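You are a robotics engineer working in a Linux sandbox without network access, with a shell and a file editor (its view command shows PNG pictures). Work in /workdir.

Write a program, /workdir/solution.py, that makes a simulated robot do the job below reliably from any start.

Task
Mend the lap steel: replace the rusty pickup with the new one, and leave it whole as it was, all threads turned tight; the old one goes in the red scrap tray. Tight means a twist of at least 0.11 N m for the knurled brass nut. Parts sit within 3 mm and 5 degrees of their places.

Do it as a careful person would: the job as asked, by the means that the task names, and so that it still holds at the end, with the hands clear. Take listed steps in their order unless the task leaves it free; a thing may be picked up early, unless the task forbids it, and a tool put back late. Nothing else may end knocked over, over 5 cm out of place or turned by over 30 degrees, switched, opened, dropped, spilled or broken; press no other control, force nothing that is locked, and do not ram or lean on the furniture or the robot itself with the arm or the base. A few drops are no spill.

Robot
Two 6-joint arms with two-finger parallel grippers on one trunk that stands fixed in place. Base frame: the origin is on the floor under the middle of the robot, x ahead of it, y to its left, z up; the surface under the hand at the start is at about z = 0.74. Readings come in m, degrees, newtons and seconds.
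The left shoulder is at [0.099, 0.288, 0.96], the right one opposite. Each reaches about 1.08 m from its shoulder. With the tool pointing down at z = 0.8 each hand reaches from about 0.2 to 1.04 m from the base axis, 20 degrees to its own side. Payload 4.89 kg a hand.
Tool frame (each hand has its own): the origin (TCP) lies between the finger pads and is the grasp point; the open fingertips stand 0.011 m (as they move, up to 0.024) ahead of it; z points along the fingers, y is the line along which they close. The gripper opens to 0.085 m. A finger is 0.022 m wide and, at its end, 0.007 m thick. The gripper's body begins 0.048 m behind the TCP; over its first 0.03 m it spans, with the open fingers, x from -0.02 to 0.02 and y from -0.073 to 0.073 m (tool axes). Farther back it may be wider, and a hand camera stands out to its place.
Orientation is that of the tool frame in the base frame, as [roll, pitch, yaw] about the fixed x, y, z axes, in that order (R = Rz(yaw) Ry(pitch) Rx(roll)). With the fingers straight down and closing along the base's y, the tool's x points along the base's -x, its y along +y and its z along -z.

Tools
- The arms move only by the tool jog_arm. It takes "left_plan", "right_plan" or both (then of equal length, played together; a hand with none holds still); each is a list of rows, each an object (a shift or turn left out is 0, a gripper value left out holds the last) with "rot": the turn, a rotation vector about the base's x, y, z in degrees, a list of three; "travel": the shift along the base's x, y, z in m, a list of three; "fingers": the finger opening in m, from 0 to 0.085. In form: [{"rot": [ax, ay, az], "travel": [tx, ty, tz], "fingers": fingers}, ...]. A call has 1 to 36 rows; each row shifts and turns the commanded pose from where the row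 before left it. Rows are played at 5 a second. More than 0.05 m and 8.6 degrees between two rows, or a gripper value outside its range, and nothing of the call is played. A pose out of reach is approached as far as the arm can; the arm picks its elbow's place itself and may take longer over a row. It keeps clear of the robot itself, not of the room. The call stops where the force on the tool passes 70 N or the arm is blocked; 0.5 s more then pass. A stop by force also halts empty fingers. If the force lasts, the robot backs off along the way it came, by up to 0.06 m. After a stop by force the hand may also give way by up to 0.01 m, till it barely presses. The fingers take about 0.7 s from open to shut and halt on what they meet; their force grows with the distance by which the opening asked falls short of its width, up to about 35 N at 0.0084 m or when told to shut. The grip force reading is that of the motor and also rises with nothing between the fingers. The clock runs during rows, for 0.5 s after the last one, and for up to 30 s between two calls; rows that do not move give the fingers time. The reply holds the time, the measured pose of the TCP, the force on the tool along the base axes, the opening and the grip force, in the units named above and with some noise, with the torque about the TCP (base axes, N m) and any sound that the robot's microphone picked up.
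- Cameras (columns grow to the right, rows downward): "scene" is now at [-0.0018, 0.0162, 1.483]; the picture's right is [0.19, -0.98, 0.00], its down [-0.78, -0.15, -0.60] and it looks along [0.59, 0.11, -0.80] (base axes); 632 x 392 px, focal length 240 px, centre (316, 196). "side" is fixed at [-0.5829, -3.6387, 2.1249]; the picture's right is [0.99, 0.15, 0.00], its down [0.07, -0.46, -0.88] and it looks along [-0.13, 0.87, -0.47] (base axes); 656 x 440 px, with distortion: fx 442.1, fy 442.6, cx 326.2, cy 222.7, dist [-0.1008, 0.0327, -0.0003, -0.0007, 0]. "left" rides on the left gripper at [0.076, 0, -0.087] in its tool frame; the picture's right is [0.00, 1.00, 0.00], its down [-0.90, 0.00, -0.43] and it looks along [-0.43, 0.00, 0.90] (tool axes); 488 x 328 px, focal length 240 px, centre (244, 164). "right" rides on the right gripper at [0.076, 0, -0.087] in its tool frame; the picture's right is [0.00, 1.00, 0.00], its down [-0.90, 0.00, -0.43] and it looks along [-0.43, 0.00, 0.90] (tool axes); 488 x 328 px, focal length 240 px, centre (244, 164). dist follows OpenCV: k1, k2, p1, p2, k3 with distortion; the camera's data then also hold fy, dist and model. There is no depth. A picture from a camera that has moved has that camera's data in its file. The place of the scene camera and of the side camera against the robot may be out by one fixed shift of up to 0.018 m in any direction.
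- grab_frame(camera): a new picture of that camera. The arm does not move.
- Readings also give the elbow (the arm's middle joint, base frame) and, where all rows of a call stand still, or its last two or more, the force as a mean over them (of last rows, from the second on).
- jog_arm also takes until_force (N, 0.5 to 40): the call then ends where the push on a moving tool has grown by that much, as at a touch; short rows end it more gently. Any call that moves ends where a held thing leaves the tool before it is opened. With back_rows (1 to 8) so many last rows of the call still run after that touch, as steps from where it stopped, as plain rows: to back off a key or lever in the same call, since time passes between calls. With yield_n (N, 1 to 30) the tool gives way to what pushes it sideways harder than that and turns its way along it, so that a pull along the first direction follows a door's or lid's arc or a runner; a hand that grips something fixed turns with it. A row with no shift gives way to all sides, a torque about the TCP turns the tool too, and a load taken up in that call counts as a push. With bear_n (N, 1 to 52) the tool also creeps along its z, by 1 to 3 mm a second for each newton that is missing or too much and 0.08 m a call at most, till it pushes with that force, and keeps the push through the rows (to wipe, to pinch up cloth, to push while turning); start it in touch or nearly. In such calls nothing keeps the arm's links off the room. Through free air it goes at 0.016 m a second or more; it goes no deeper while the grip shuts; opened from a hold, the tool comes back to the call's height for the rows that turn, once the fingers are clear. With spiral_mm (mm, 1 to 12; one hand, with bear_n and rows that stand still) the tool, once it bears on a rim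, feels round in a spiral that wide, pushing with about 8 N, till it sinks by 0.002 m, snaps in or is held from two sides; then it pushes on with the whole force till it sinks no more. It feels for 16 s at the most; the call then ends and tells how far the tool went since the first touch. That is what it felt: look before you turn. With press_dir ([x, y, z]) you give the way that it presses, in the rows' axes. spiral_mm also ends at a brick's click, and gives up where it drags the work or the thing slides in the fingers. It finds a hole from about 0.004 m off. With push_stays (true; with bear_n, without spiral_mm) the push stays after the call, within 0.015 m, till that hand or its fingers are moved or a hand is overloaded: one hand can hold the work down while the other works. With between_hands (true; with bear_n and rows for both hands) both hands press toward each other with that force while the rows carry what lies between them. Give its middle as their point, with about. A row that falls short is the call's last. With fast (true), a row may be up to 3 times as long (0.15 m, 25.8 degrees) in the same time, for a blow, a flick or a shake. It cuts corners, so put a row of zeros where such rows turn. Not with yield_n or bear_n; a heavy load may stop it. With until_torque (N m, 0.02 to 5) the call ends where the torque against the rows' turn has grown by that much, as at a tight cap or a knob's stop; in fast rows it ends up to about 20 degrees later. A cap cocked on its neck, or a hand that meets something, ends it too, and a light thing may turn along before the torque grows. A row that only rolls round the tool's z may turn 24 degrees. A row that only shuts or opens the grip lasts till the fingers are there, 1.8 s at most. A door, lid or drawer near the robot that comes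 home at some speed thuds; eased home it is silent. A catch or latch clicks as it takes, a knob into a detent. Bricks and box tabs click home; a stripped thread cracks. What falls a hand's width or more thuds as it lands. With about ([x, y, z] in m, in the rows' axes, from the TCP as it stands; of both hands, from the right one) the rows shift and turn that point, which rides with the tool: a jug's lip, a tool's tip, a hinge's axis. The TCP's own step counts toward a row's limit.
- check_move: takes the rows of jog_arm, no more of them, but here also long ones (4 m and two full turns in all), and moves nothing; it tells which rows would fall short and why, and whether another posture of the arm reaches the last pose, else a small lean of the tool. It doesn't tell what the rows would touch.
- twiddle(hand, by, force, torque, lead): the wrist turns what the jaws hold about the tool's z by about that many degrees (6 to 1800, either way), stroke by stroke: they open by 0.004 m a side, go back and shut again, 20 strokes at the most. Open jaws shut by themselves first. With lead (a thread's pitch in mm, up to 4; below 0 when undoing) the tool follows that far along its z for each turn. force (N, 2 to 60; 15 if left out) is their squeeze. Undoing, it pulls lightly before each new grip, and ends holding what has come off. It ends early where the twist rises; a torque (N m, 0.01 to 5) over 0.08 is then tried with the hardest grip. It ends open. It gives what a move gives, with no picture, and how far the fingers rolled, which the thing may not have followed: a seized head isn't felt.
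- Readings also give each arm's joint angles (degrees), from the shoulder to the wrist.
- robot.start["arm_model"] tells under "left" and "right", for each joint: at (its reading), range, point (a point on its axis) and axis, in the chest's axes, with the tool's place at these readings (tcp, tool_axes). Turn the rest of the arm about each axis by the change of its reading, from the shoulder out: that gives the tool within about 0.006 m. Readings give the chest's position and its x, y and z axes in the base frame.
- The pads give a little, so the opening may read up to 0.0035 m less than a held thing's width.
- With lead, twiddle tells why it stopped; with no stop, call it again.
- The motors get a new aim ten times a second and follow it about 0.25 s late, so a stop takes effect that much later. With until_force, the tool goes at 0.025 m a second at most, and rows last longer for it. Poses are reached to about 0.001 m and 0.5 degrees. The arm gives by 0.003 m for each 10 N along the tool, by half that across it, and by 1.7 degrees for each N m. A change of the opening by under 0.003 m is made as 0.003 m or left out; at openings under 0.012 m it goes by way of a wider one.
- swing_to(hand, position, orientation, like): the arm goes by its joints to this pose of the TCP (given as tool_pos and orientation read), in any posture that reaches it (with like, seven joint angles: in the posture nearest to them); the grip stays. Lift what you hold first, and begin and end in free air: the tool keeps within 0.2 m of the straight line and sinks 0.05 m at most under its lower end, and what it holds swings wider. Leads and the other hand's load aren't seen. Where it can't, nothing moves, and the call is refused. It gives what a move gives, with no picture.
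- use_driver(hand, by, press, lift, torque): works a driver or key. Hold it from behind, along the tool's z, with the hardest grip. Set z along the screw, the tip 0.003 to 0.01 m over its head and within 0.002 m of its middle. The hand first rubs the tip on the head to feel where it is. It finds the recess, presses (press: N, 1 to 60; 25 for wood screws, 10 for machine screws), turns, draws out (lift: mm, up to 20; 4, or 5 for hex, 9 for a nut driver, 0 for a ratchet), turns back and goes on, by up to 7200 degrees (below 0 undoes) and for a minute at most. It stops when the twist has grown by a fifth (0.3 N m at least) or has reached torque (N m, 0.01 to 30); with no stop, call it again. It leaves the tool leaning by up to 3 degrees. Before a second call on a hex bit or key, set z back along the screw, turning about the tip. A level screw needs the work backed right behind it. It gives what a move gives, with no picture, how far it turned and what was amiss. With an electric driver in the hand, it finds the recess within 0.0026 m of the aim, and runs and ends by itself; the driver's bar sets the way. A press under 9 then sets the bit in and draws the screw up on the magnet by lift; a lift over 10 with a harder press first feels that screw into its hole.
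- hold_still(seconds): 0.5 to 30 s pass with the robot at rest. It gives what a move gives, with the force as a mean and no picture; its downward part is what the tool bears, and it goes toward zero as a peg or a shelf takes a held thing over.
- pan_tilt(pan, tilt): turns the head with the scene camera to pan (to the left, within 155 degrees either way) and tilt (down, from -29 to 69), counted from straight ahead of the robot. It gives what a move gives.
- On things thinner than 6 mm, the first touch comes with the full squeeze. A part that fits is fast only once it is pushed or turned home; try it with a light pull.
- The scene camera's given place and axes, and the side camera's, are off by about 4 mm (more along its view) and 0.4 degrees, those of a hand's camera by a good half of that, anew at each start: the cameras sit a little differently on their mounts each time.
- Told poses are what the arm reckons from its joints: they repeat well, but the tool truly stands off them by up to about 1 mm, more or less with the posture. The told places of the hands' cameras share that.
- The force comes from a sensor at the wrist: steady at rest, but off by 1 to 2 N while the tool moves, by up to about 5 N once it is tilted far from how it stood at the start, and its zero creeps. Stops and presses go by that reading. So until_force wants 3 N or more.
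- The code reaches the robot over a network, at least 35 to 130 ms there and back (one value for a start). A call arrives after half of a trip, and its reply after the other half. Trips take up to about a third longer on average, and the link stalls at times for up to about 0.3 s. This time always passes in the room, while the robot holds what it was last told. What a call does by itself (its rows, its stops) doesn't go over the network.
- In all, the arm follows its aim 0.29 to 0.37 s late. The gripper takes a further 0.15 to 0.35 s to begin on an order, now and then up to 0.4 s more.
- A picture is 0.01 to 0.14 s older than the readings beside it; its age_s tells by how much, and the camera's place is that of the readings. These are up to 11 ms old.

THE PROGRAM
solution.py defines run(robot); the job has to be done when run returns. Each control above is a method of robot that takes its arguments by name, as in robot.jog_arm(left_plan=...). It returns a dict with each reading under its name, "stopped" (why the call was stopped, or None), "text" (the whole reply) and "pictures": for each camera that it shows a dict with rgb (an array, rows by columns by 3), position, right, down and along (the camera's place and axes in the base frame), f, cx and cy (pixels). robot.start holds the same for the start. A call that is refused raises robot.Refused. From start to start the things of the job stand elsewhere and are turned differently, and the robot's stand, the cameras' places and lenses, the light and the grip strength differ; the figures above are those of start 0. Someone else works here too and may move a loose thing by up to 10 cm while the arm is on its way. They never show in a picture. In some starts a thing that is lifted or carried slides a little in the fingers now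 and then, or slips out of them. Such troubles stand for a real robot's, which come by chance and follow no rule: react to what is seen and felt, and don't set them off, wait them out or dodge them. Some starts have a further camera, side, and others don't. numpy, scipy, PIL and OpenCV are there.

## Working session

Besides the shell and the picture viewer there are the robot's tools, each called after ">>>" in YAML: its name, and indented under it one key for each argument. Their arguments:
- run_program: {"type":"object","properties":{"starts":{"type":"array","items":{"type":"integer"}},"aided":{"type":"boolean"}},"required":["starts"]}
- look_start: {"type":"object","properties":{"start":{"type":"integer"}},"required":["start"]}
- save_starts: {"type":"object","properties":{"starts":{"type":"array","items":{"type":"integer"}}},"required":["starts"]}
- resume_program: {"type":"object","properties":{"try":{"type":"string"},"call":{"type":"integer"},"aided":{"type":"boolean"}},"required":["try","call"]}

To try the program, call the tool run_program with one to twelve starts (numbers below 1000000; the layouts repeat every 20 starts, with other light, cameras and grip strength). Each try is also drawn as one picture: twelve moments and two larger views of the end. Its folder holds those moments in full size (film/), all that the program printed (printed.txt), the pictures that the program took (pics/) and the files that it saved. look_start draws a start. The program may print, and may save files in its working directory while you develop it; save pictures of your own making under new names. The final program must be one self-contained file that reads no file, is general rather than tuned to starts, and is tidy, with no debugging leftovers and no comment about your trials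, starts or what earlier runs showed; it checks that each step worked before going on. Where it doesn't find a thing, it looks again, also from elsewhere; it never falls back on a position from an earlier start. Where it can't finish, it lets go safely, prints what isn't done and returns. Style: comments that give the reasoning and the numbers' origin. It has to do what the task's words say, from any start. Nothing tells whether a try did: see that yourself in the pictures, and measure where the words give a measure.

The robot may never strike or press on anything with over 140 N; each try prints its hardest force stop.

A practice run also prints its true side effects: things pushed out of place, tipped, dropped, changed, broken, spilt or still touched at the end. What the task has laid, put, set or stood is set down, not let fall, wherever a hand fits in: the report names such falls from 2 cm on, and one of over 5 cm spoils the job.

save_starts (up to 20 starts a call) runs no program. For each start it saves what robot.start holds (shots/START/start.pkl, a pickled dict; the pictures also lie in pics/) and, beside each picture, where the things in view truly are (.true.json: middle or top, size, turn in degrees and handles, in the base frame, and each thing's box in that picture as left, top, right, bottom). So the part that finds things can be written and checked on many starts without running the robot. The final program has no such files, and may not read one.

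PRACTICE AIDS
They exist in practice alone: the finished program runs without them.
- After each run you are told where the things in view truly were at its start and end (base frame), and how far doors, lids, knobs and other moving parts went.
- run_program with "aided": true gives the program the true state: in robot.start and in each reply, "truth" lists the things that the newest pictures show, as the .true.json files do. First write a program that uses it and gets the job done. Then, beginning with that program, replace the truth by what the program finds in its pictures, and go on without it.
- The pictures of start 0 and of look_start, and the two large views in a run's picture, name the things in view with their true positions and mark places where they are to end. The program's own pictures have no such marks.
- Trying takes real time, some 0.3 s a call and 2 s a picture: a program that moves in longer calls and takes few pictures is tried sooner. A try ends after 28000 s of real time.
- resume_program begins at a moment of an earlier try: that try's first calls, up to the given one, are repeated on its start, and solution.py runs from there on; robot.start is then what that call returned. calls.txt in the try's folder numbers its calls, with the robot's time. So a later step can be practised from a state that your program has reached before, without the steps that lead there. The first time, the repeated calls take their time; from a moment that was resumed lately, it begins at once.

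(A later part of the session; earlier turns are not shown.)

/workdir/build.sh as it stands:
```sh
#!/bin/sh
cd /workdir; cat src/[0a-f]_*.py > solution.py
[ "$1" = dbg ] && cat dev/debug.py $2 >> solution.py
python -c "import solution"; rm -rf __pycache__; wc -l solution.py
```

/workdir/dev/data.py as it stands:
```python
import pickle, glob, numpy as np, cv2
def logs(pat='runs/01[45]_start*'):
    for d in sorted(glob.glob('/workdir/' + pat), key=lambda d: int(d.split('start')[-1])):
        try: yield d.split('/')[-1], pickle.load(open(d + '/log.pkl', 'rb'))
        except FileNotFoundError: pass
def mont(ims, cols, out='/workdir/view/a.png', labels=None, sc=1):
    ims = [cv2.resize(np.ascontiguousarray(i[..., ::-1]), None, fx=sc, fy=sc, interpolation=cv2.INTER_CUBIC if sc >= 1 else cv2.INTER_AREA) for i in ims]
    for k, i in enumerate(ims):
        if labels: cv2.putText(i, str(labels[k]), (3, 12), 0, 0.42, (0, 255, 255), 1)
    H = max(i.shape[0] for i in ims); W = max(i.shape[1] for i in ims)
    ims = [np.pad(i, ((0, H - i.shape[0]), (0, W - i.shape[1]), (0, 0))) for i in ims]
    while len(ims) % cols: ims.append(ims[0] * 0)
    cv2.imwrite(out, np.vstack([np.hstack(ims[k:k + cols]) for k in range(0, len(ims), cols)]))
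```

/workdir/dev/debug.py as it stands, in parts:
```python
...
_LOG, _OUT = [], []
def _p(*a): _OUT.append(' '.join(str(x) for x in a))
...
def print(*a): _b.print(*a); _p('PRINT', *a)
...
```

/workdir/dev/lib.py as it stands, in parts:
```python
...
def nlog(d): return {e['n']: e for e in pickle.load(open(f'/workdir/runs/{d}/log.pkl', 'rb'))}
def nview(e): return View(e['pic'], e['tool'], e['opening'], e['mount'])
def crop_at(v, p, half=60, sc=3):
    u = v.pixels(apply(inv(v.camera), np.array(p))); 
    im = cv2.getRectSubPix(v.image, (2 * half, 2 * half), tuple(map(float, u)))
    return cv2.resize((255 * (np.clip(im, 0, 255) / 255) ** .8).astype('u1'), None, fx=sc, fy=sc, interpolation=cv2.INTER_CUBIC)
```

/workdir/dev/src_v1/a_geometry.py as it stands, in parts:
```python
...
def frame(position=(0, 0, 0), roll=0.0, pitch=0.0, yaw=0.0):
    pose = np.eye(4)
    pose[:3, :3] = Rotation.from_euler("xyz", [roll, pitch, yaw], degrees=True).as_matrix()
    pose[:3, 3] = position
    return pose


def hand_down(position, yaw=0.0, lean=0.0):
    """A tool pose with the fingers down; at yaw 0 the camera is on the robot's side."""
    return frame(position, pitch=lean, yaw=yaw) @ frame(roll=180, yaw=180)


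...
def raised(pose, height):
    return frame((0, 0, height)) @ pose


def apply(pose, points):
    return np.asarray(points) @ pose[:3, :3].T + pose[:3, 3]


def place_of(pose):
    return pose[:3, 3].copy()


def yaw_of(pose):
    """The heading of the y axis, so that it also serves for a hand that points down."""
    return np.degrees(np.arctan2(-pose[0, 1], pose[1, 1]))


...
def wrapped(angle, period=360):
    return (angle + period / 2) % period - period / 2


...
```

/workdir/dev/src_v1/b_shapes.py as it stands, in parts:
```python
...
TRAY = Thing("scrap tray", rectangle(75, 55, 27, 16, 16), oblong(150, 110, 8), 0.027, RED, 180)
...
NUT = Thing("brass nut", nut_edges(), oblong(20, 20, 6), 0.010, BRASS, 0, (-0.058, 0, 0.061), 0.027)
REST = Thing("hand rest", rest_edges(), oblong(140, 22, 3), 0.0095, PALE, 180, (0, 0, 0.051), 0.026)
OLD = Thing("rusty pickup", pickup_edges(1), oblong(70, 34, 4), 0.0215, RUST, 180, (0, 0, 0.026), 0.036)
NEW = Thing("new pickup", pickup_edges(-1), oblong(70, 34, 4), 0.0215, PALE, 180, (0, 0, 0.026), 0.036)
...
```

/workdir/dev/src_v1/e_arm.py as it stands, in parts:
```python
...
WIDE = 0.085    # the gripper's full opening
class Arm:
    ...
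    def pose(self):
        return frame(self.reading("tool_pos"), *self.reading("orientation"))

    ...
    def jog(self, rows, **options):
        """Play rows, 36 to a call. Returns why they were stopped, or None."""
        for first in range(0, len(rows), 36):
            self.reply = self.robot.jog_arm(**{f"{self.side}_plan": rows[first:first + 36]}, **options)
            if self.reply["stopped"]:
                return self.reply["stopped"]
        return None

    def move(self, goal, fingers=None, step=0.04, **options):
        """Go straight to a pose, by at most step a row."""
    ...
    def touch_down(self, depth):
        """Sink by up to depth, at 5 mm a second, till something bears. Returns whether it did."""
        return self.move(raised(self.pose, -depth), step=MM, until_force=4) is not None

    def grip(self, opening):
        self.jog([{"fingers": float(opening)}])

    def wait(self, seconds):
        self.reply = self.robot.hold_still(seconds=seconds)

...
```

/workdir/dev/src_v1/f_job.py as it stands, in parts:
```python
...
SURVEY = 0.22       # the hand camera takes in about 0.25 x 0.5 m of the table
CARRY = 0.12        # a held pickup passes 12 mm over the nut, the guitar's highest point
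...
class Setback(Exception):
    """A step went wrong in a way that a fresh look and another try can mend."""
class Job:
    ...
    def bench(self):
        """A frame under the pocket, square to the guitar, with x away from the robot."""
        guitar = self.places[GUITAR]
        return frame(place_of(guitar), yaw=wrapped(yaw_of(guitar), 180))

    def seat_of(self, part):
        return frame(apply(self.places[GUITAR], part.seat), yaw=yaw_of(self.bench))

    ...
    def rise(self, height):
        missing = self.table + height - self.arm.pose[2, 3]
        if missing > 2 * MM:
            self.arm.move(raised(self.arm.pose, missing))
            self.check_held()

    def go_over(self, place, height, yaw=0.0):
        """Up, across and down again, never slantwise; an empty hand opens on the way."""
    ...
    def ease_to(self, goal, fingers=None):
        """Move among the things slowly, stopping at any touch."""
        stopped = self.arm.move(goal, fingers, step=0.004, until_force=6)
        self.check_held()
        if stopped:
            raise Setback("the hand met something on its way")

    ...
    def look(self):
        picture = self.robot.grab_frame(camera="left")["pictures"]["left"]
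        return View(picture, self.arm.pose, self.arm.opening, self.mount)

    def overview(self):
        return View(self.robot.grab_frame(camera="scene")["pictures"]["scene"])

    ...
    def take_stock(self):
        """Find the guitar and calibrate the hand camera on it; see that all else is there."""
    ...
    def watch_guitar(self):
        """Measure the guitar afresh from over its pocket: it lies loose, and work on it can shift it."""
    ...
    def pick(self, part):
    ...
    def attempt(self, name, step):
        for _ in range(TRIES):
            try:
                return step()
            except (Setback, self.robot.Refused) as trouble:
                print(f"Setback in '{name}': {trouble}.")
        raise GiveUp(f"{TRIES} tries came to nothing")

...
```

```bash
cd /workdir && grep -A60 "attempt run the nut" runs/020_start23/out.txt | tail -44 | cut -c1-230; grep -A36 "attempt run the nut" runs/018_start23/out.txt | tail -18 | cut -c1-230
```

```text
#92 jog_arm  t=803.8 p=[0.6749, 0.0502, 0.8603] o=[-180.0, 0.1, -179.9] F=[-0.1, 0.5, 0.2] T=[-0.09, -0.06, -0.01] w=0.0189 g=41.1   
#93 look
   FIT lap steel lying q=0.96 [674.6, 49.8, 740.7] yaw 0.1 tilt 0.0 
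   FIT brass nut gripped q=0.91 [674.8, 50.4, 833.3] yaw 0.1 tilt 0.1 | hand [0.2, 0.2, 27.0] yaw -0.0 tilt 0.0
#94 jog_arm  t=805.3 p=[0.6163, 0.0492, 0.8609] o=[179.7, -0.2, -179.9] F=[0.0, 0.4, 0.6] T=[-0.04, 0.01, 0.01] w=0.0189 g=41.1   
>> lower_to [616.6, 49.7, 807.7] yaw 0.1 tilt 0.0 0.009
#95 jog_arm {'until_force': 6} t=807.1 p=[0.6172, 0.0497, 0.8441] o=[-179.9, 0.3, -179.9] F=[-0.2, 0.5, 0.5] T=[-0.03, -0.01, 0.03] w=0.0189 g=40.7   
#96 look
   FIT brass nut gripped q=0.88 [617.3, 49.8, 817.0] yaw 0.1 tilt 0.3 | hand [0.0, 0.1, 27.1] yaw -0.0 tilt 0.0
#97 jog_arm  t=808.1 p=[0.6163, 0.0495, 0.8437] o=[-179.8, -0.2, -179.9] F=[0.2, -0.2, 0.5] T=[0.04, 0.02, 0.03] w=0.0189 g=40.3   
#98 jog_arm {'until_force': 4} t=812.0 p=[0.6167, 0.0497, 0.8294] o=[-179.8, 0.0, -179.9] F=[2.5, 0.3, 1.8] T=[-0.03, -0.12, 0.02] w=0.0189 g=40.8   
PRINT Setback in 'run the nut down': nothing bears the brass nut there.
#99 jog_arm  t=813.0 p=[0.6165, 0.05, 0.8594] o=[-179.8, -0.2, -179.9] F=[-0.3, 0.5, 0.3] T=[-0.06, -0.04, 0.0] w=0.0189 g=40.8   
#100 jog_arm  t=814.1 p=[0.6737, 0.0495, 0.8613] o=[179.6, 0.0, -179.9] F=[-0.5, 0.9, 0.4] T=[-0.12, -0.06, 0.02] w=0.0189 g=40.5   
#101 look
   FIT lap steel lying q=0.97 [674.7, 49.7, 740.7] yaw 0.1 tilt 0.0 
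   FIT brass nut gripped q=0.91 [673.5, 49.8, 834.3] yaw 0.1 tilt 0.4 | hand [0.2, 0.2, 27.0] yaw -0.0 tilt 0.0
#102 jog_arm  t=815.7 p=[0.6175, 0.0496, 0.8607] o=[-179.9, 0.2, -179.9] F=[0.1, 0.4, 0.6] T=[-0.04, 0.0, 0.0] w=0.0189 g=40.6   
>> lower_to [616.7, 49.6, 807.7] yaw 0.1 tilt 0.0 0.009
#103 jog_arm {'until_force': 6} t=817.4 p=[0.6166, 0.049, 0.8436] o=[-179.9, 0.2, -179.9] F=[-0.5, 1.0, 0.7] T=[-0.13, -0.07, 0.04] w=0.0189 g=40.9   
#104 look
   FIT brass nut gripped q=0.86 [616.5, 49.1, 816.7] yaw 0.1 tilt 0.2 | hand [0.2, 0.1, 26.9] yaw -0.0 tilt 0.0
#105 jog_arm  t=818.5 p=[0.6173, 0.0503, 0.8436] o=[-179.9, -0.4, -179.9] F=[0.3, -0.2, 0.6] T=[0.03, 0.03, 0.01] w=0.0189 g=41.4   
#106 jog_arm  t=819.4 p=[0.6174, 0.0492, 0.8432] o=[-179.9, 0.1, -179.9] F=[-0.2, 0.2, 0.2] T=[-0.03, -0.02, 0.03] w=0.0189 g=41.0   
#107 jog_arm  t=820.3 p=[0.6164, 0.0492, 0.8433] o=[-179.9, 0.1, -179.9] F=[0.2, 0.6, 0.1] T=[-0.07, 0.03, 0.0] w=0.0189 g=40.4   
#108 jog_arm {'until_force': 4} t=823.6 p=[0.6167, 0.0493, 0.8336] o=[-179.9, 0.1, -179.9] F=[0.2, 1.9, 0.0] T=[-0.08, -0.06, 0.02] w=0.0189 g=41.0  stopped in row 14 (left hand): the force on the tool changed by as much as was as
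>> height_over [616.7, 49.6, 807.7] yaw 0.1 tilt 0.0
#109 look
   FIT brass nut gripped q=0.80 [616.1, 49.3, 807.2] yaw 0.1 tilt 0.1 | hand [0.6, 0.1, 26.4] yaw -0.0 tilt 0.0
<< height_over -0.0004896380787034776
<< lower_to -0.0004896380787034776
#110 jog_arm {'bear_n': 3} t=826.4 p=[0.6163, 0.0489, 0.8297] o=[-180.0, 0.4, 0.0] F=[-0.5, 0.5, 1.0] T=[-0.01, -0.05, 0.02] w=0.0189 g=41.3   
#111 jog_arm {'until_force': 5} t=829.3 p=[0.6161, 0.0491, 0.8346] o=[-180.0, 0.4, 0.0] F=[-0.1, 0.8, 0.5] T=[-0.09, -0.01, 0.01] w=0.0189 g=41.3   
PRINT Setback in 'run the nut down': the nut didn't take the thread.
#112 jog_arm  t=830.2 p=[0.6159, 0.049, 0.8613] o=[-180.0, 0.2, 0.0] F=[0.0, 0.3, 0.3] T=[-0.03, 0.0, -0.01] w=0.0189 g=40.6   
#113 jog_arm  t=835.7 p=[0.6749, 0.0499, 0.8604] o=[-180.0, 0.2, 180.0] F=[0.1, 0.5, 0.0] T=[-0.07, -0.02, 0.01] w=0.0189 g=40.6   
#114 look
   FIT lap steel lying q=0.97 [674.8, 49.6, 740.7] yaw -0.1 tilt 0.0 
   FIT brass nut gripped q=0.89 [674.7, 50.0, 833.5] yaw 0.0 tilt 0.2 | hand [0.3, 0.1, 26.9] yaw -0.0 tilt 0.0
#115 jog_arm  t=837.3 p=[0.6165, 0.0491, 0.8606] o=[179.7, -0.4, -179.9] F=[-0.1, 0.6, 0.6] T=[-0.07, 0.0, 0.01] w=0.0189 g=41.0   
>> lower_to [616.8, 49.7, 807.7] yaw -0.1 tilt 0.0 0.009
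#116 jog_arm {'until_force': 6} t=839.0 p=[0.6178, 0.0496, 0.8436] o=[-179.9, 0.1, -179.9] F=[0.0, 0.9, 0.8] T=[-0.12, 0.01, 0.01] w=0.0189 g=41.2   
#117 look
   FIT brass nut gripped q=0.94 [617.9, 49.7, 816.4] yaw 0.1 tilt 0.1 | hand [-0.1, 0.1, 27.2] yaw -0.0 tilt 0.0
   FIT brass nut gripped q=0.85 [675.9, 49.8, 833.0] yaw 0.0 tilt 0.1 | hand [-0.7, 0.1, 27.2] yaw -0.0 tilt 0.0
#178 jog_arm  t=427.4 p=[0.617, 0.0494, 0.8606] o=[179.8, 0.5, -179.5] F=[-0.6, 0.0, 0.1] T=[0.02, -0.08, 0.02] w=0.0201 g=40.6   
>> lower_to [616.8, 49.2, 807.7] yaw 0.2 tilt 0.0 0.009
#179 jog_arm {'until_force': 6} t=429.2 p=[0.6163, 0.0492, 0.8443] o=[180.0, -0.1, -180.0] F=[-0.4, 0.1, -0.2] T=[0.02, -0.08, 0.01] w=0.0201 g=41.1   
#180 look
   FIT brass nut gripped q=0.83 [617.3, 49.3, 816.7] yaw 0.0 tilt 0.1 | hand [-1.0, 0.1, 27.6] yaw -0.0 tilt 0.0
#181 jog_arm  t=430.2 p=[0.6152, 0.0488, 0.8445] o=[180.0, -0.1, -180.0] F=[0.1, 0.2, 0.0] T=[0.01, 0.01, 0.02] w=0.0201 g=40.4   
#182 jog_arm  t=431.2 p=[0.616, 0.0491, 0.8441] o=[180.0, -0.1, -180.0] F=[-0.4, 0.1, -0.1] T=[0.01, -0.06, 0.02] w=0.0201 g=40.5   
#183 jog_arm {'until_force': 4} t=434.2 p=[0.6161, 0.0495, 0.8342] o=[179.9, -0.1, -180.0] F=[0.0, 1.1, 0.6] T=[-0.07, -0.01, 0.02] w=0.0201 g=40.9  stopped in row 12 (left hand): the force on the tool changed by as much as was as
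>> height_over [616.8, 49.2, 807.7] yaw 0.2 tilt 0.0
#184 look
   FIT brass nut gripped q=0.83 [616.4, 49.6, 807.4] yaw -0.0 tilt 0.1 | hand [-0.3, 0.1, 26.8] yaw -0.0 tilt 0.0
<< height_over -0.0002810686736300201
<< lower_to -0.0002810686736300201
#185 jog_arm {'bear_n': 3} t=436.9 p=[0.6166, 0.0494, 0.8337] o=[-179.9, -0.2, 0.1] F=[-0.6, 0.6, 3.4] T=[-0.03, -0.02, 0.02] w=0.0201 g=40.9   
#186 jog_arm {'until_force': 5} t=439.1 p=[0.6166, 0.0494, 0.8337] o=[-179.9, -0.2, 0.2] F=[-0.5, 0.7, -0.4] T=[-0.06, -0.01, -0.02] w=0.0201 g=40.6  stopped in row 8 (left hand): the force on the tool changed by as much as was as
#187 jog_arm  t=440.6 p=[0.6166, 0.0494, 0.8337] o=[-179.9, -0.2, 0.2] F=[0.2, 0.5, 0.4] T=[-0.07, 0.01, 0.0] w=0.0335 g=0.2   
#188 jog_arm  t=441.8 p=[0.6164, 0.0495, 0.8495] o=[-179.9, -0.2, 0.2] F=[-0.3, 0.2, -0.3] T=[0.0, -0.06, 0.01] w=0.0335 g=0.1   
```

```bash
cd /workdir && df -h . | tail -1; nproc; cat > dev/exp_drop.py <<'E'

_NAME = {NUT: 'knurled brass nut', REST: 'hand rest', OLD: 'rusty pickup', NEW: 'new pickup'}
def _tr(part):
    t = [t for t in _LOG[-1]['truth'] if t['name'] == _NAME[part]]
    return t[0] if t else None
def _truth(job, part):
    job.look(); t = _tr(part)
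    if t: return t
    job.overview(); t = _tr(part); _LOG.pop()
    if t: return t
    job.go_over(apply(job.bench, (-0.1, 0.3, 0)), SURVEY, 0)
    job.overview(); t = _tr(part); _LOG.pop()
    return t
def _pick(job, part, t):
    c = np.array(t['centre']); yaw = wrapped(t['yaw'] + 90, 180) if part.period else 0
    job.go_over(c, CARRY, yaw)
    z = max(c[2] + part.hold - part.height / 2, t['foot_top_z'][0] + 0.027)
    job.ease_to(hand_down((*c[:2], z + 0.025), yaw), fingers=part.width + 0.016)
    job.look(); _LOG[-1].update(tag='near', drop=_D[0], part=part.name, t=t)
    job.arm.move(raised(job.arm.pose, -0.025), step=0.004, until_force=5)
    job.arm.grip(0)
    if job.arm.opening < 0.008: raise Setback('missed')
    job.ease_to(raised(job.arm.pose, 0.016)); 
    job.arm.move(raised(job.arm.pose, job.table + CARRY - job.arm.pose[2, 3]))
_D = [0]
def _run(robot):
    rng = np.random.default_rng(int(abs(robot.start['left_tool_pos'][0]) * 1e4) + int(robot.start['pictures']['scene']['rgb'].sum() % 1000))
    job = Job(robot); job.take_stock(); a = job.arm
    for part in (NUT, REST, OLD, NEW):
        try:
            if part is not NEW: job.watch_guitar(); job.places[part] = job.seat_of(part)
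            other = {NUT: job.bench @ frame((-0.18, 0, 0)), REST: job.bench @ frame((-0.18, -0.1, 0)), OLD: job.places[TRAY], NEW: job.places[NEW]}[part]
            other = hand_down((*other[:2, 3], job.table + CARRY), wrapped(yaw_of(other), 180 if part is not OLD else 90))
            home = hand_down((*job.seat_of(part)[:2, 3], job.table + CARRY))
            job.attempt('pick', lambda: job.pick(part)); job.held = None
            job.rise(CARRY)
            for k in range(6):
                back = part is NEW or (part is not OLD and k % 2)
                s, g = (other, hand_down((*job.bench[:2, 3], job.table + CARRY))) if back else (home, other)
                a.move(s); u = rng.uniform(-0.2, 1.2); jog = a.jog
                def inj(rows, **o):
                    rows = rows + [{}]
                    if u < 0: rows = [{}] * 3
                    rows = [dict(r) for r in rows]; rows[int(np.clip(u, 0, 0.999) * len(rows))]['fingers'] = a.opening + 0.008
                    return jog(rows, **o)
                a.jog = inj; a.move(g); a.jog = jog; a.wait(1); _D[0] += 1
                job.go_over(place_of(a.pose), SURVEY, 0)
                t = _truth(job, part); _LOG[-1].update(tag='stop', drop=_D[0], part=part.name, t=t)
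                if not t: _p('DROP', part.name, 'unseen'); raise Setback('unseen')
                _p('DROP', _D[0], part.name, f'u={u:.2f}', 'back' if back else 'out', np.round(apply(inv(job.bench), t['centre']) * 1000).tolist(), t['yaw'], t['tilt'])
                for tag, h, y in (('survey', SURVEY, 0), ('mid', CARRY + .02, 0), ('side', CARRY + .02, 80)):
                    job.go_over(t['centre'], h, y); job.look(); _LOG[-1].update(tag=tag, drop=_D[0], part=part.name, t=t)
                _pick(job, part, t)
            a.move(other if part is not NEW else home)
            a.touch_down(0.11) if part is not NEW else 0
        except (Setback, GiveUp) as e: _p('SKIP', part.name, e)
        a.grip(min(a.opening + 0.014, WIDE)); job.rise(CARRY)
E
./build.sh dbg dev/exp_drop.py
```

```text
/dev/vda        252G  3.1G   79G   4% /
2
1123 solution.py
```

>>> run_program:
  starts: [0,2,3,6,7,8,11,12,13,14]
  aided: true

```text
start 0: the program ran to its end; ended at 615 s after 314 calls; force stops 0; side effects: none; picture: runs/021_start0/film.png
truly, at the start (base frame, m): new pickup middle [0.399, 0.273, 0.751], turned 42.0 degrees; hand rest middle [0.575, 0.05, 0.796], turned -90.0 degrees; knurled brass nut middle [0.517, 0.05, 0.806], turned -90.0 degrees; rusty pickup middle [0.575, 0.05, 0.777], turned -90.0 degrees; scrap top [0.655, 0.275, 0.744], turned -90.0 degrees; red scrap tray middle [0.655, 0.275, 0.754], turned -90.0 degrees; lap steel guitar middle [0.575, -0.161, 0.774], turned -90.0 degrees; leaflet middle [0.805, -0.073, 0.873], turned -82.0 degrees
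truly, at the end (base frame, m): new pickup middle [0.56, 0.085, 0.793], turned -177.0 degrees; hand rest middle [0.554, 0.014, 0.781], turned -93.0 degrees; knurled brass nut middle [0.396, 0.05, 0.745], turned -58.0 degrees; rusty pickup middle [0.575, 0.049, 0.777], turned -90.0 degrees; scrap top [0.655, 0.275, 0.744], turned -90.0 degrees; lap steel guitar middle [0.575, -0.161, 0.774], turned -90.0 degrees; red scrap tray middle [0.655, 0.275, 0.754], turned -90.0 degrees; leaflet middle [0.805, -0.073, 0.873], turned -82.0 degrees; yellow plug middle [0.461, -0.701, 0.746], turned -90.0 degrees; yellow lead middle [0.33, -0.728, 0.743]; yellow plug middle [0.461, -0.755, 0.746], turned -90.0 degrees
Setback in 'pick': the hand met something on its way.
Setback in 'pick': the hand met something on its way.
Setback in 'pick': the hand met something on its way.
Setback in 'pick': the hand met something on its way.
Setback in 'pick': the hand met something on its way.

start 2: the program ran to its end; ended at 733 s after 391 calls; force stops 0; side effects: none; picture: runs/021_start2/film.png
truly, at the start (base frame, m): new pickup middle [0.463, 0.233, 0.751], turned -166.0 degrees; hand rest middle [0.625, 0.05, 0.796], turned -90.0 degrees; knurled brass nut middle [0.567, 0.05, 0.806], turned -90.0 degrees; rusty pickup middle [0.625, 0.05, 0.777], turned -90.0 degrees; scrap top [0.705, 0.275, 0.744], turned -90.0 degrees; lap steel guitar middle [0.625, -0.161, 0.774], turned -90.0 degrees; red scrap tray middle [0.705, 0.275, 0.754], turned -90.0 degrees; leaflet middle [0.886, -0.051, 0.873], turned -84.0 degrees
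truly, at the end (base frame, m): new pickup middle [0.626, 0.085, 0.792], turned -90.0 degrees; hand rest middle [0.446, -0.051, 0.745], turned 90.0 degrees; rusty pickup middle [0.625, 0.049, 0.777], turned -90.0 degrees; scrap top [0.705, 0.275, 0.744], turned -90.0 degrees; lap steel guitar middle [0.625, -0.161, 0.774], turned -90.0 degrees; red scrap tray middle [0.705, 0.275, 0.754], turned -90.0 degrees; leaflet middle [0.886, -0.051, 0.873], turned -84.0 degrees; yellow plug middle [0.511, -0.701, 0.746], turned -90.0 degrees; yellow lead middle [0.38, -0.728, 0.743]

start 3: the program ran to its end; ended at 882 s after 488 calls; force stops 0; side effects: none; picture: runs/021_start3/film.png
truly, at the start (base frame, m): new pickup middle [0.524, 0.294, 0.751], turned -155.0 degrees; hand rest middle [0.675, 0.05, 0.796], turned -90.0 degrees; knurled brass nut middle [0.617, 0.05, 0.806], turned -90.0 degrees; rusty pickup middle [0.675, 0.05, 0.777], turned -90.0 degrees; scrap top [0.755, 0.275, 0.744], turned -90.0 degrees; red scrap tray middle [0.755, 0.275, 0.754], turned -90.0 degrees; lap steel guitar middle [0.675, -0.161, 0.774], turned -90.0 degrees
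truly, at the end (base frame, m): new pickup middle [0.675, 0.061, 0.799], turned -91.0 degrees; hand rest middle [0.643, 0.022, 0.781], turned 72.0 degrees; knurled brass nut middle [0.494, 0.05, 0.745], turned -123.0 degrees; rusty pickup middle [0.675, 0.05, 0.777], turned -90.0 degrees; scrap top [0.755, 0.275, 0.744], turned -90.0 degrees; lap steel guitar middle [0.675, -0.161, 0.774], turned -90.0 degrees; red scrap tray middle [0.755, 0.275, 0.754], turned -90.0 degrees; leaflet middle [0.936, -0.064, 0.873], turned -83.0 degrees; yellow lead middle [0.43, -0.728, 0.743]; yellow plug middle [0.561, -0.701, 0.746], turned -90.0 degrees
Setback in 'pick': the hand met something on its way.
Setback in 'pick': the hand met something on its way.
Setback in 'pick': the hand met something on its way.
Setback in 'pick': the hand met something on its way.
Setback in 'pick': the hand met something on its way.

start 6: the program ran to its end; ended at 665 s after 361 calls; force stops 0; side effects: none; picture: runs/021_start6/film.png
truly, at the start (base frame, m): new pickup middle [0.524, -0.013, 0.751], turned 27.0 degrees; hand rest middle [0.675, 0.05, 0.796], turned -90.0 degrees; knurled brass nut middle [0.617, 0.05, 0.806], turned -90.0 degrees; rusty pickup middle [0.675, 0.05, 0.777], turned -90.0 degrees; scrap top [0.643, 0.328, 0.744], turned -48.0 degrees; red scrap tray middle [0.643, 0.328, 0.754], turned -48.0 degrees; lap steel guitar middle [0.675, -0.161, 0.774], turned -90.0 degrees; leaflet middle [0.96, 0.104, 0.873], turned -90.0 degrees
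truly, at the end (base frame, m): new pickup middle [0.619, 0.021, 0.793], turned -180.0 degrees; hand rest middle [0.588, 0.208, 0.759], turned 130.0 degrees; knurled brass nut middle [0.587, 0.012, 0.75], turned -180.0 degrees; lap steel guitar middle [0.675, -0.161, 0.774], turned -90.0 degrees; red scrap tray middle [0.642, 0.329, 0.754], turned -48.0 degrees; leaflet middle [0.96, 0.104, 0.873], turned -90.0 degrees; yellow lead middle [0.43, -0.728, 0.743]; yellow plug middle [0.561, -0.701, 0.746], turned -90.0 degrees

start 7: the program ran to its end; ended at 801 s after 440 calls; force stops 0; side effects: none; picture: runs/021_start7/film.png
truly, at the start (base frame, m): new pickup middle [0.449, 0.067, 0.751], turned 89.0 degrees; hand rest middle [0.675, 0.05, 0.796], turned -90.0 degrees; knurled brass nut middle [0.617, 0.05, 0.806], turned -90.0 degrees; rusty pickup middle [0.675, 0.05, 0.777], turned -90.0 degrees; scrap top [0.755, 0.275, 0.744], turned -90.0 degrees; red scrap tray middle [0.755, 0.275, 0.754], turned -90.0 degrees; lap steel guitar middle [0.675, -0.161, 0.774], turned -90.0 degrees; leaflet middle [0.898, -0.128, 0.873], turned -90.0 degrees
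truly, at the end (base frame, m): new pickup middle [0.513, 0.172, 0.751], turned -87.0 degrees; hand rest middle [0.569, -0.007, 0.769], turned 113.0 degrees; knurled brass nut middle [0.494, 0.054, 0.745], turned 25.0 degrees; scrap top [0.755, 0.277, 0.744], turned -90.0 degrees; red scrap tray middle [0.755, 0.277, 0.754], turned -90.0 degrees; lap steel guitar middle [0.674, -0.158, 0.774], turned -90.0 degrees; leaflet middle [0.898, -0.128, 0.873], turned -90.0 degrees; yellow lead middle [0.43, -0.728, 0.743]; yellow plug middle [0.561, -0.701, 0.746], turned -90.0 degrees

start 8: the program ran to its end; ended at 616 s after 356 calls; force stops 0; side effects: none; picture: runs/021_start8/film.png
truly, at the start (base frame, m): new pickup middle [0.423, 0.121, 0.751], turned -110.0 degrees; hand rest middle [0.575, 0.05, 0.796], turned -90.0 degrees; knurled brass nut middle [0.517, 0.05, 0.806], turned -90.0 degrees; rusty pickup middle [0.575, 0.05, 0.777], turned -90.0 degrees; scrap top [0.655, 0.275, 0.744], turned -90.0 degrees; lap steel guitar middle [0.575, -0.161, 0.774], turned -90.0 degrees; red scrap tray middle [0.655, 0.275, 0.754], turned -90.0 degrees; leaflet middle [0.856, 0.008, 0.873], turned -88.0 degrees
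truly, at the end (base frame, m): new pickup middle [0.457, 0.112, 0.757], turned 105.0 degrees; hand rest middle [0.57, 0.017, 0.781], turned 90.0 degrees; knurled brass nut middle [0.47, 0.081, 0.745], turned -176.0 degrees; rusty pickup middle [0.576, 0.054, 0.777], turned -90.0 degrees; scrap top [0.655, 0.275, 0.744], turned -90.0 degrees; lap steel guitar middle [0.576, -0.157, 0.774], turned -90.0 degrees; red scrap tray middle [0.655, 0.275, 0.754], turned -90.0 degrees; leaflet middle [0.856, 0.008, 0.873], turned -88.0 degrees; yellow plug middle [0.461, -0.701, 0.746], turned -90.0 degrees; yellow lead middle [0.33, -0.728, 0.743]; yellow plug middle [0.461, -0.755, 0.746], turned -90.0 degrees
Setback in 'pick': the hand met something on its way.
Setback in 'pick': the hand met something on its way.
Setback in 'pick': the hand met something on its way.
Setback in 'pick': the hand met something on its way.
Setback in 'pick': the hand met something on its way.
Setback in 'pick': the hand met something on its way.
Setback in 'pick': the hand met something on its way.
Setback in 'pick': the hand met something on its way.
Setback in 'pick': the hand met something on its way.
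Setback in 'pick': the hand met something on its way.

start 11: the program ran to its end; ended at 615 s after 318 calls; force stops 0; side effects: none; picture: runs/021_start11/film.png
truly, at the start (base frame, m): new pickup middle [0.509, 0.262, 0.751], turned 118.0 degrees; hand rest middle [0.575, 0.05, 0.796], turned -90.0 degrees; knurled brass nut middle [0.517, 0.05, 0.806], turned -90.0 degrees; rusty pickup middle [0.575, 0.05, 0.777], turned -90.0 degrees; scrap top [0.655, 0.275, 0.744], turned -90.0 degrees; red scrap tray middle [0.655, 0.275, 0.754], turned -90.0 degrees; lap steel guitar middle [0.575, -0.161, 0.774], turned -90.0 degrees; leaflet middle [0.859, 0.035, 0.873], turned -88.0 degrees
truly, at the end (base frame, m): new pickup middle [0.574, 0.051, 0.783], turned -115.0 degrees; hand rest middle [0.393, -0.035, 0.745], turned 90.0 degrees; knurled brass nut middle [0.388, -0.006, 0.745], turned -75.0 degrees; rusty pickup middle [0.581, 0.185, 0.757], turned 37.0 degrees; scrap top [0.656, 0.277, 0.744], turned -91.0 degrees; lap steel guitar middle [0.575, -0.161, 0.774], turned -90.0 degrees; red scrap tray middle [0.656, 0.277, 0.754], turned -91.0 degrees; leaflet middle [0.859, 0.035, 0.873], turned -88.0 degrees; yellow plug middle [0.461, -0.701, 0.746], turned -90.0 degrees; yellow lead middle [0.33, -0.728, 0.743]; yellow plug middle [0.461, -0.755, 0.746], turned -90.0 degrees

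start 12: the program ran to its end; ended at 652 s after 335 calls; force stops 0; side effects: none; picture: runs/021_start12/film.png
truly, at the start (base frame, m): new pickup middle [0.43, 0.158, 0.751], turned -63.0 degrees; hand rest middle [0.575, 0.05, 0.796], turned -90.0 degrees; knurled brass nut middle [0.517, 0.05, 0.806], turned -90.0 degrees; rusty pickup middle [0.575, 0.05, 0.777], turned -90.0 degrees; scrap top [0.655, 0.275, 0.744], turned -90.0 degrees; lap steel guitar middle [0.575, -0.161, 0.774], turned -90.0 degrees; red scrap tray middle [0.655, 0.275, 0.754], turned -90.0 degrees; leaflet middle [0.858, -0.121, 0.873], turned -89.0 degrees
truly, at the end (base frame, m): new pickup middle [0.553, 0.085, 0.792], turned -90.0 degrees; hand rest middle [0.552, 0.019, 0.781], turned -97.0 degrees; knurled brass nut middle [0.394, 0.05, 0.745], turned -81.0 degrees; rusty pickup middle [0.575, 0.049, 0.777], turned -90.0 degrees; scrap top [0.655, 0.275, 0.744], turned -90.0 degrees; lap steel guitar middle [0.575, -0.161, 0.774], turned -90.0 degrees; red scrap tray middle [0.655, 0.275, 0.754], turned -90.0 degrees; leaflet middle [0.858, -0.121, 0.873], turned -89.0 degrees; yellow plug middle [0.461, -0.701, 0.746], turned -90.0 degrees; yellow lead middle [0.33, -0.728, 0.743]; yellow plug middle [0.461, -0.755, 0.746], turned -90.0 degrees
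Setback in 'pick': the hand met something on its way.
Setback in 'pick': the hand met something on its way.
Setback in 'pick': the hand met something on its way.
Setback in 'pick': the hand met something on its way.
Setback in 'pick': the hand met something on its way.

start 13: the program ran to its end; ended at 536 s after 270 calls; force stops 0; side effects: ls worn was dropped, not set down; picture: runs/021_start13/film.png
truly, at the start (base frame, m): new pickup middle [0.376, 0.308, 0.751], turned 139.0 degrees; hand rest middle [0.575, 0.15, 0.796], turned -90.0 degrees; knurled brass nut middle [0.517, 0.15, 0.806], turned -90.0 degrees; rusty pickup middle [0.575, 0.15, 0.777], turned -90.0 degrees; scrap top [0.655, 0.375, 0.744], turned -90.0 degrees; lap steel guitar middle [0.575, -0.061, 0.774], turned -90.0 degrees; red scrap tray middle [0.655, 0.375, 0.754], turned -90.0 degrees; leaflet middle [0.848, 0.152, 0.873], turned -91.0 degrees
truly, at the end (base frame, m): new pickup middle [0.465, 0.227, 0.751], turned 141.0 degrees; hand rest middle [0.374, -0.149, 0.745], turned 83.0 degrees; knurled brass nut middle [0.347, 0.133, 0.745], turned 13.0 degrees; rusty pickup middle [0.401, -0.105, 0.751], turned -136.0 degrees; scrap top [0.655, 0.375, 0.744], turned -90.0 degrees; red scrap tray middle [0.655, 0.375, 0.754], turned -90.0 degrees; lap steel guitar middle [0.575, -0.061, 0.774], turned -90.0 degrees; yellow plug middle [0.461, -0.601, 0.746], turned -90.0 degrees; leaflet middle [0.848, 0.152, 0.873], turned -91.0 degrees; yellow plug middle [0.461, -0.655, 0.746], turned -90.0 degrees; yellow lead middle [0.33, -0.628, 0.743]; red plug middle [0.461, -0.717, 0.746], turned -90.0 degrees
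Setback in 'pick': the hand met something on its way.

start 14: the program ran to its end; ended at 521 s after 244 calls; force stops 0; side effects: ls worn was dropped, not set down; picture: runs/021_start14/film.png
truly, at the start (base frame, m): new pickup middle [0.503, 0.232, 0.751], turned -166.0 degrees; hand rest middle [0.575, 0.05, 0.796], turned -90.0 degrees; knurled brass nut middle [0.517, 0.05, 0.806], turned -90.0 degrees; rusty pickup middle [0.575, 0.05, 0.777], turned -90.0 degrees; scrap top [0.655, 0.275, 0.744], turned -90.0 degrees; lap steel guitar middle [0.575, -0.161, 0.774], turned -90.0 degrees; red scrap tray middle [0.655, 0.275, 0.754], turned -90.0 degrees; leaflet middle [0.867, 0.081, 0.873], turned -92.0 degrees
truly, at the end (base frame, m): new pickup middle [0.591, 0.195, 0.757], turned 51.0 degrees; hand rest middle [0.393, -0.226, 0.745], turned 72.0 degrees; knurled brass nut middle [0.448, 0.078, 0.745], turned -61.0 degrees; rusty pickup middle [0.359, -0.11, 0.751], turned -125.0 degrees; scrap top [0.657, 0.278, 0.744], turned -90.0 degrees; red scrap tray middle [0.657, 0.278, 0.754], turned -90.0 degrees; leaflet middle [0.867, 0.081, 0.873], turned -92.0 degrees; lap steel guitar middle [0.575, -0.161, 0.774], turned -90.0 degrees; yellow plug middle [0.461, -0.701, 0.746], turned -90.0 degrees; yellow lead middle [0.33, -0.728, 0.743]; yellow plug middle [0.461, -0.755, 0.746], turned -90.0 degrees
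Setback in 'pick': the hand met something on its way.
```

```bash
cd /workdir; for p in "brass nut" "hand rest" "rusty pickup" "new pickup"; do echo "== $p"; for d in runs/021_start*; do echo -n "${d##*start}: "; grep -h "^DROP\|^SKIP" $d/out.txt | grep "$p" | sed "s/DROP [0-9]* $p//; s/\.0\b//g; s/u=//; s/, /,/g; s/SKIP $p/SKIP/" | tr '\n' '|' | cut -c1-260; echo; done; done | grep -v '^$'
```

```text
== brass nut
0:  0.73 out [-203,-21,4] -84 0| -0.14 back [-179,-1,4] -69 0| 0.34 out [-127,0,4] -87 0| 0.12 back [-143,-2,4] -80 0| 0.76 out [-179,-1,4] -56 0| 0.83 back [-9,-1,65] -59 0|
11:  0.98 out [-192,11,5] -90 0| -0.20 back [-181,-14,5] -90 0| 0.40 out [-139,2,5] -90 0|SKIP missed|
12:  0.68 out [-158,-4,5] -89 0| 0.70 back [-2,-0,66] -86 0| 0.35 out [-117,-0,5] -76 0| 1.08 back [2,-0,66] -77 0| 0.62 out [-184,-0,5] -64 0| 0.64 back [-40,-1,66] -81 0|
13:  0.56 out [-186,2,5] -89 0| -0.12 back [-180,0,5] -86 0| -0.00 out [-58,0,72] -80 0|SKIP the hand met something on its way|
14:  0.61 out [-167,1,5] -96 0| 0.86 back [0,0,66] -106 0| 0.33 out [-94,-16,5] -59 180|SKIP missed|
2:  1.07 out [-236,38,10] 23 90| 0.01 back [-137,4,10] 2 90| 0.78 out [-185,-1,10] -8 90| 0.98 back [-1,-0,70] -1 90| 0.21 out [-122,-1,10] -7 90| 0.91 back [-0,-0,70] 9 90|
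3:  0.08 out [-117,1,5] -91 180| 0.63 back [-142,23,5] -107 0| 0.70 out [-185,1,5] -115 0| 0.89 back [1,-0,66] -101 0| 1.08 out [-179,13,5] -126 0| -0.02 back [-180,3,5] -124 0|
6:  0.19 out [-101,-5,5] -88 0| 0.42 back [-94,-38,10] 126 90|SKIP the hand met something on its way|
7:  0.61 out [-172,-32,5] 81 180| 0.02 back [-139,4,5] 54 180| 0.13 out [-118,2,5] 54 180| 0.17 back [-118,1,5] 54 180| 0.89 out [-181,5,5] 24 180|SKIP missed|
8:  0.19 out [-113,12,6] -93 0| 0.50 back [-40,-2,67] -102 0| 0.94 out [-181,-1,6] -122 0| 0.59 back [-27,1,67] -113 0| -0.04 out [-58,-0,73] -102 0|SKIP the hand met something on its way|
== hand rest
0:  0.32 out [-119,4,4] 157 180| 0.81 back [-21,-35,40] -93 0|SKIP missed|
11:  0.66 out [-159,-90,5] -92 0| -0.17 back [-182,-70,5] 87 180|SKIP missed|
12:  0.07 out [-24,-40,43] -98 3|SKIP missed|
13:  1.08 out [-183,-105,5] -93 0| 0.29 back [-91,-56,33] -93 27| 0.70 out [-134,-98,5] 83 180| 0.31 back [-59,-34,41] 92 180|SKIP missed|
14:  0.58 out [-154,-81,5] -89 0| 0.72 back [-29,-38,47] 94 140|SKIP missed|
2:  -0.03 out [1,-0,56] -90 0| -0.15 back [-180,-101,5] -93 0| 0.57 out [-149,-83,5] -92 0| 0.40 back [-112,-34,27] -91 21| 0.62 out [-151,-112,5] 102 180| 0.34 back [-106,-40,29] 108 159|
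3:  -0.18 out [1,0,56] -90 0| 0.31 back [-98,-103,28] 90 160| 0.13 out [-22,-51,47] 73 90| 0.06 back [-142,-65,5] -88 0| 0.13 out [-31,-28,41] 72 180|SKIP missed|
6:  0.35 out [-90,-20,35] 91 154| 0.53 back [-61,-33,41] 90 180|SKIP missed|
7:  0.11 out [-1,-5,60] -92 52| 0.41 back [-102,-51,29] 125 156| 1.13 out [-174,-103,5] 70 180| 0.07 back [-138,-72,5] 85 180| 0.37 out [-101,-38,36] 2 79|SKIP missed|
8: SKIP 5 tries came to nothing|
== rusty pickup
0: SKIP 5 tries came to nothing|
11:  0.02 out [5,14,47] -87 0| 0.19 out [11,135,17] -1 90|SKIP missed|
12: SKIP 5 tries came to nothing|
13: SKIP the rusty pickup is nowhere to be seen|
14: SKIP the rusty pickup is nowhere to be seen|
2:  -0.07 out [-1,-1,42] -91 21|SKIP the hand met something on its way|
3: SKIP 5 tries came to nothing|
6:  0.82 out [-43,298,15] -73 0| 0.22 out [-8,80,49] -91 9| 0.14 out [-17,83,49] -76 6| 0.63 out [-8,234,29] -50 26| 0.64 out [-53,319,15] -28 0|SKIP missed|
7:  0.98 out [80,266,15] -107 0|SKIP missed|
8: SKIP 5 tries came to nothing|
== new pickup
0:  0.82 back [-11,37,52] -172 90|SKIP missed|
11:  0.92 back [-0,-1,42] 91 20| 0.18 back [-179,100,17] 12 90| 0.42 back [-35,113,53] -72 90| 0.88 back [-0,1,43] 117 90|SKIP the hand met something on its way|
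12:  0.23 back [-139,27,11] -28 180| 0.17 back [-163,52,11] -67 0| 0.61 back [-22,31,53] -88 25|SKIP the hand met something on its way|
13:  0.29 back [-109,77,11] 141 0|SKIP missed|
14:  0.52 back [-35,93,49] -99 5| 0.60 back [1,158,17] 121 90|SKIP missed|
2:  0.94 back [0,32,53] -89 24|SKIP the hand met something on its way|
3:  0.09 back [-133,214,11] -149 0| 0.02 back [-178,197,11] -134 0| 1.17 back [4,-5,59] -84 0| -0.08 back [-151,245,11] -155 0| 0.62 back [-55,72,49] -72 5| 0.85 back [7,0,59] -89 0|
6:  0.24 back [-165,-45,11] 70 0| 1.12 back [0,-1,37] 90 0| 0.52 back [-73,-26,47] 97 0| 0.58 back [-56,-28,53] -161 90|SKIP missed|
7:  0.71 back [-59,47,47] -139 180| 0.09 back [-231,97,11] 7 180| 0.70 back [-9,1,46] 83 170| 0.75 back [1,-2,42] 88 159| 0.38 back [-119,-9,11] 75 180| 0.42 back [-135,72,11] -88 0|SKIP missed|
8:  0.95 back [2,-2,60] -95 0| 0.01 back [-116,65,12] -98 0| 0.01 back [-140,74,12] -48 0| 0.09 back [-125,60,18] 166 90|SKIP missed|
```

```bash
cd /workdir && grep -B7 "SKIP brass nut" runs/021_start11/out.txt | cut -c1-250; cat > dev/v.py <<'E'
import sys; sys.path.insert(0,'/workdir/dev')
from lib import *
D=[]
for d in sorted(glob.glob('/workdir/runs/021_*')):
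    L=nlog(d.split('/')[-1])
    for e in L.values():
        if e.get('tag'): e['run']=d.split('start')[-1]; D.append(e)
pickle.dump(D,open('/workdir/dev/drops.pkl','wb'))
ims=[];lab=[]
for e in D:
    if e['tag']=='near' and e['part']=='hand rest' and e['t']['tilt'] in (0,180) and e['t']['centre'][2]<0.75:
        ims.append(crop_at(nview(e),e['t']['centre'],150,2)[:,220:380]); lab.append(f"{e['run']} {e['t']['tilt']}")
print(len(ims)); mont(ims[:10],10,labels=lab)
E
python dev/v.py
```

```text
#95 look
#96 jog_arm  t=316.7 p=[0.436, 0.0525, 0.8798] o=[179.8, 0.1, -179.9] F=[0.1, 0.5, 0.2] T=[-0.08, 0.02, -0.03] w=0.0852 g=0.2   
#97 jog_arm  t=317.6 p=[0.4362, 0.0519, 0.8607] o=[180.0, 0.0, -179.8] F=[-0.2, 0.3, 1.2] T=[-0.08, 0.0, -0.01] w=0.0852 g=0.1   
#98 jog_arm {'until_force': 6} t=322.1 p=[0.4363, 0.0515, 0.7922] o=[-179.8, 0.0, 179.7] F=[-0.6, -0.1, 0.8] T=[0.02, -0.06, -0.02] w=0.0356 g=0.1   
#99 look
#100 jog_arm {'until_force': 5} t=324.3 p=[0.4361, 0.0517, 0.7673] o=[-179.9, -0.1, 179.7] F=[-0.3, 0.3, 1.3] T=[-0.05, -0.02, -0.01] w=0.0356 g=0.0   
#101 jog_arm  t=325.8 p=[0.436, 0.0518, 0.7674] o=[-179.9, 0.0, 179.7] F=[-0.5, 0.1, 1.5] T=[-0.04, -0.06, -0.02] w=0.0 g=23.5   
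SKIP brass nut missed
12
```

View /workdir/view/a.png

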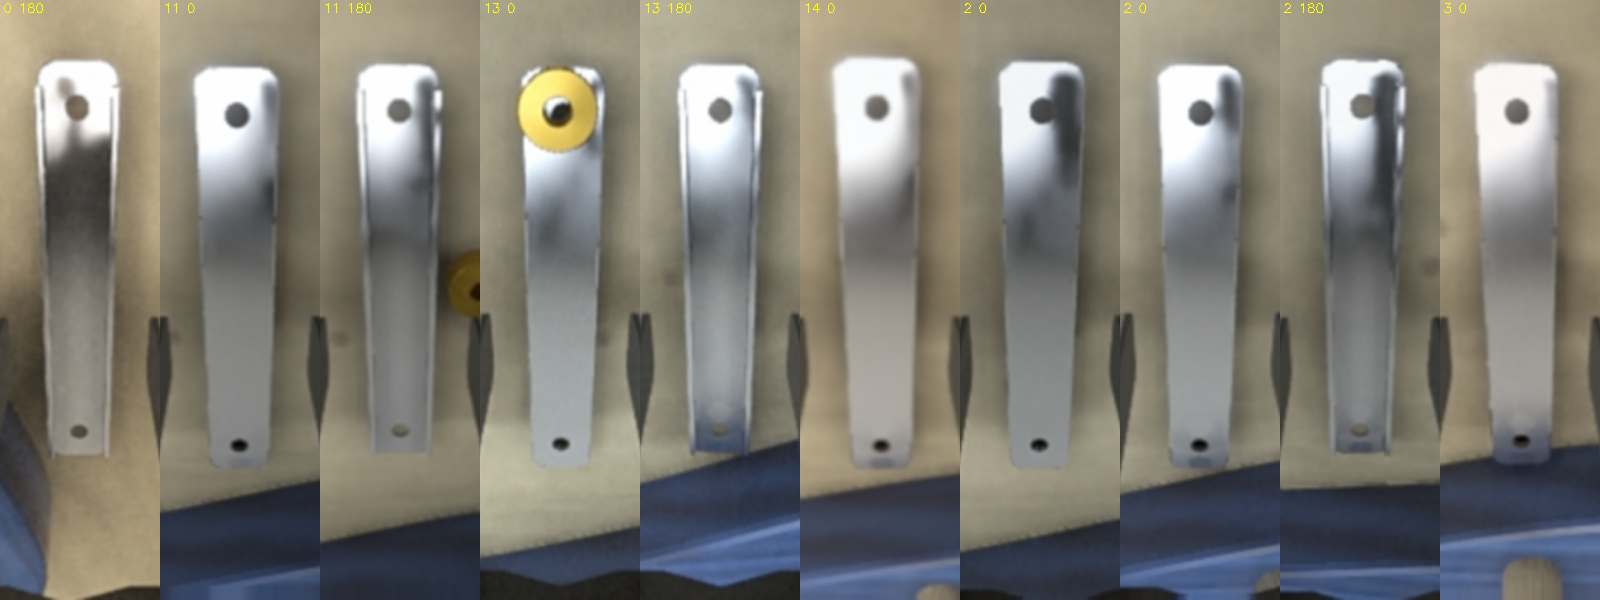

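```bash
cd /workdir && cat > dev/v.py <<'E'
import sys; sys.path.insert(0,'/workdir/dev')
from lib import *
D=pickle.load(open('/workdir/dev/drops.pkl','rb'))
ims=[];lab=[]
for e in D:
    if e['tag']=='mid' and e['part']!='brass nut' and (10<e['t']['tilt']<175 or (e['part']=='hand rest' and .76<e['t']['centre'][2]<.79)):
        ims.append(crop_at(nview(e),e['t']['centre'],100,1)); lab.append(f"{e['run']}.{e['drop']} {e['t']['tilt']}")
print(len(ims)); mont(ims,8,labels=lab)
E
python dev/v.py
```

```text
30
```

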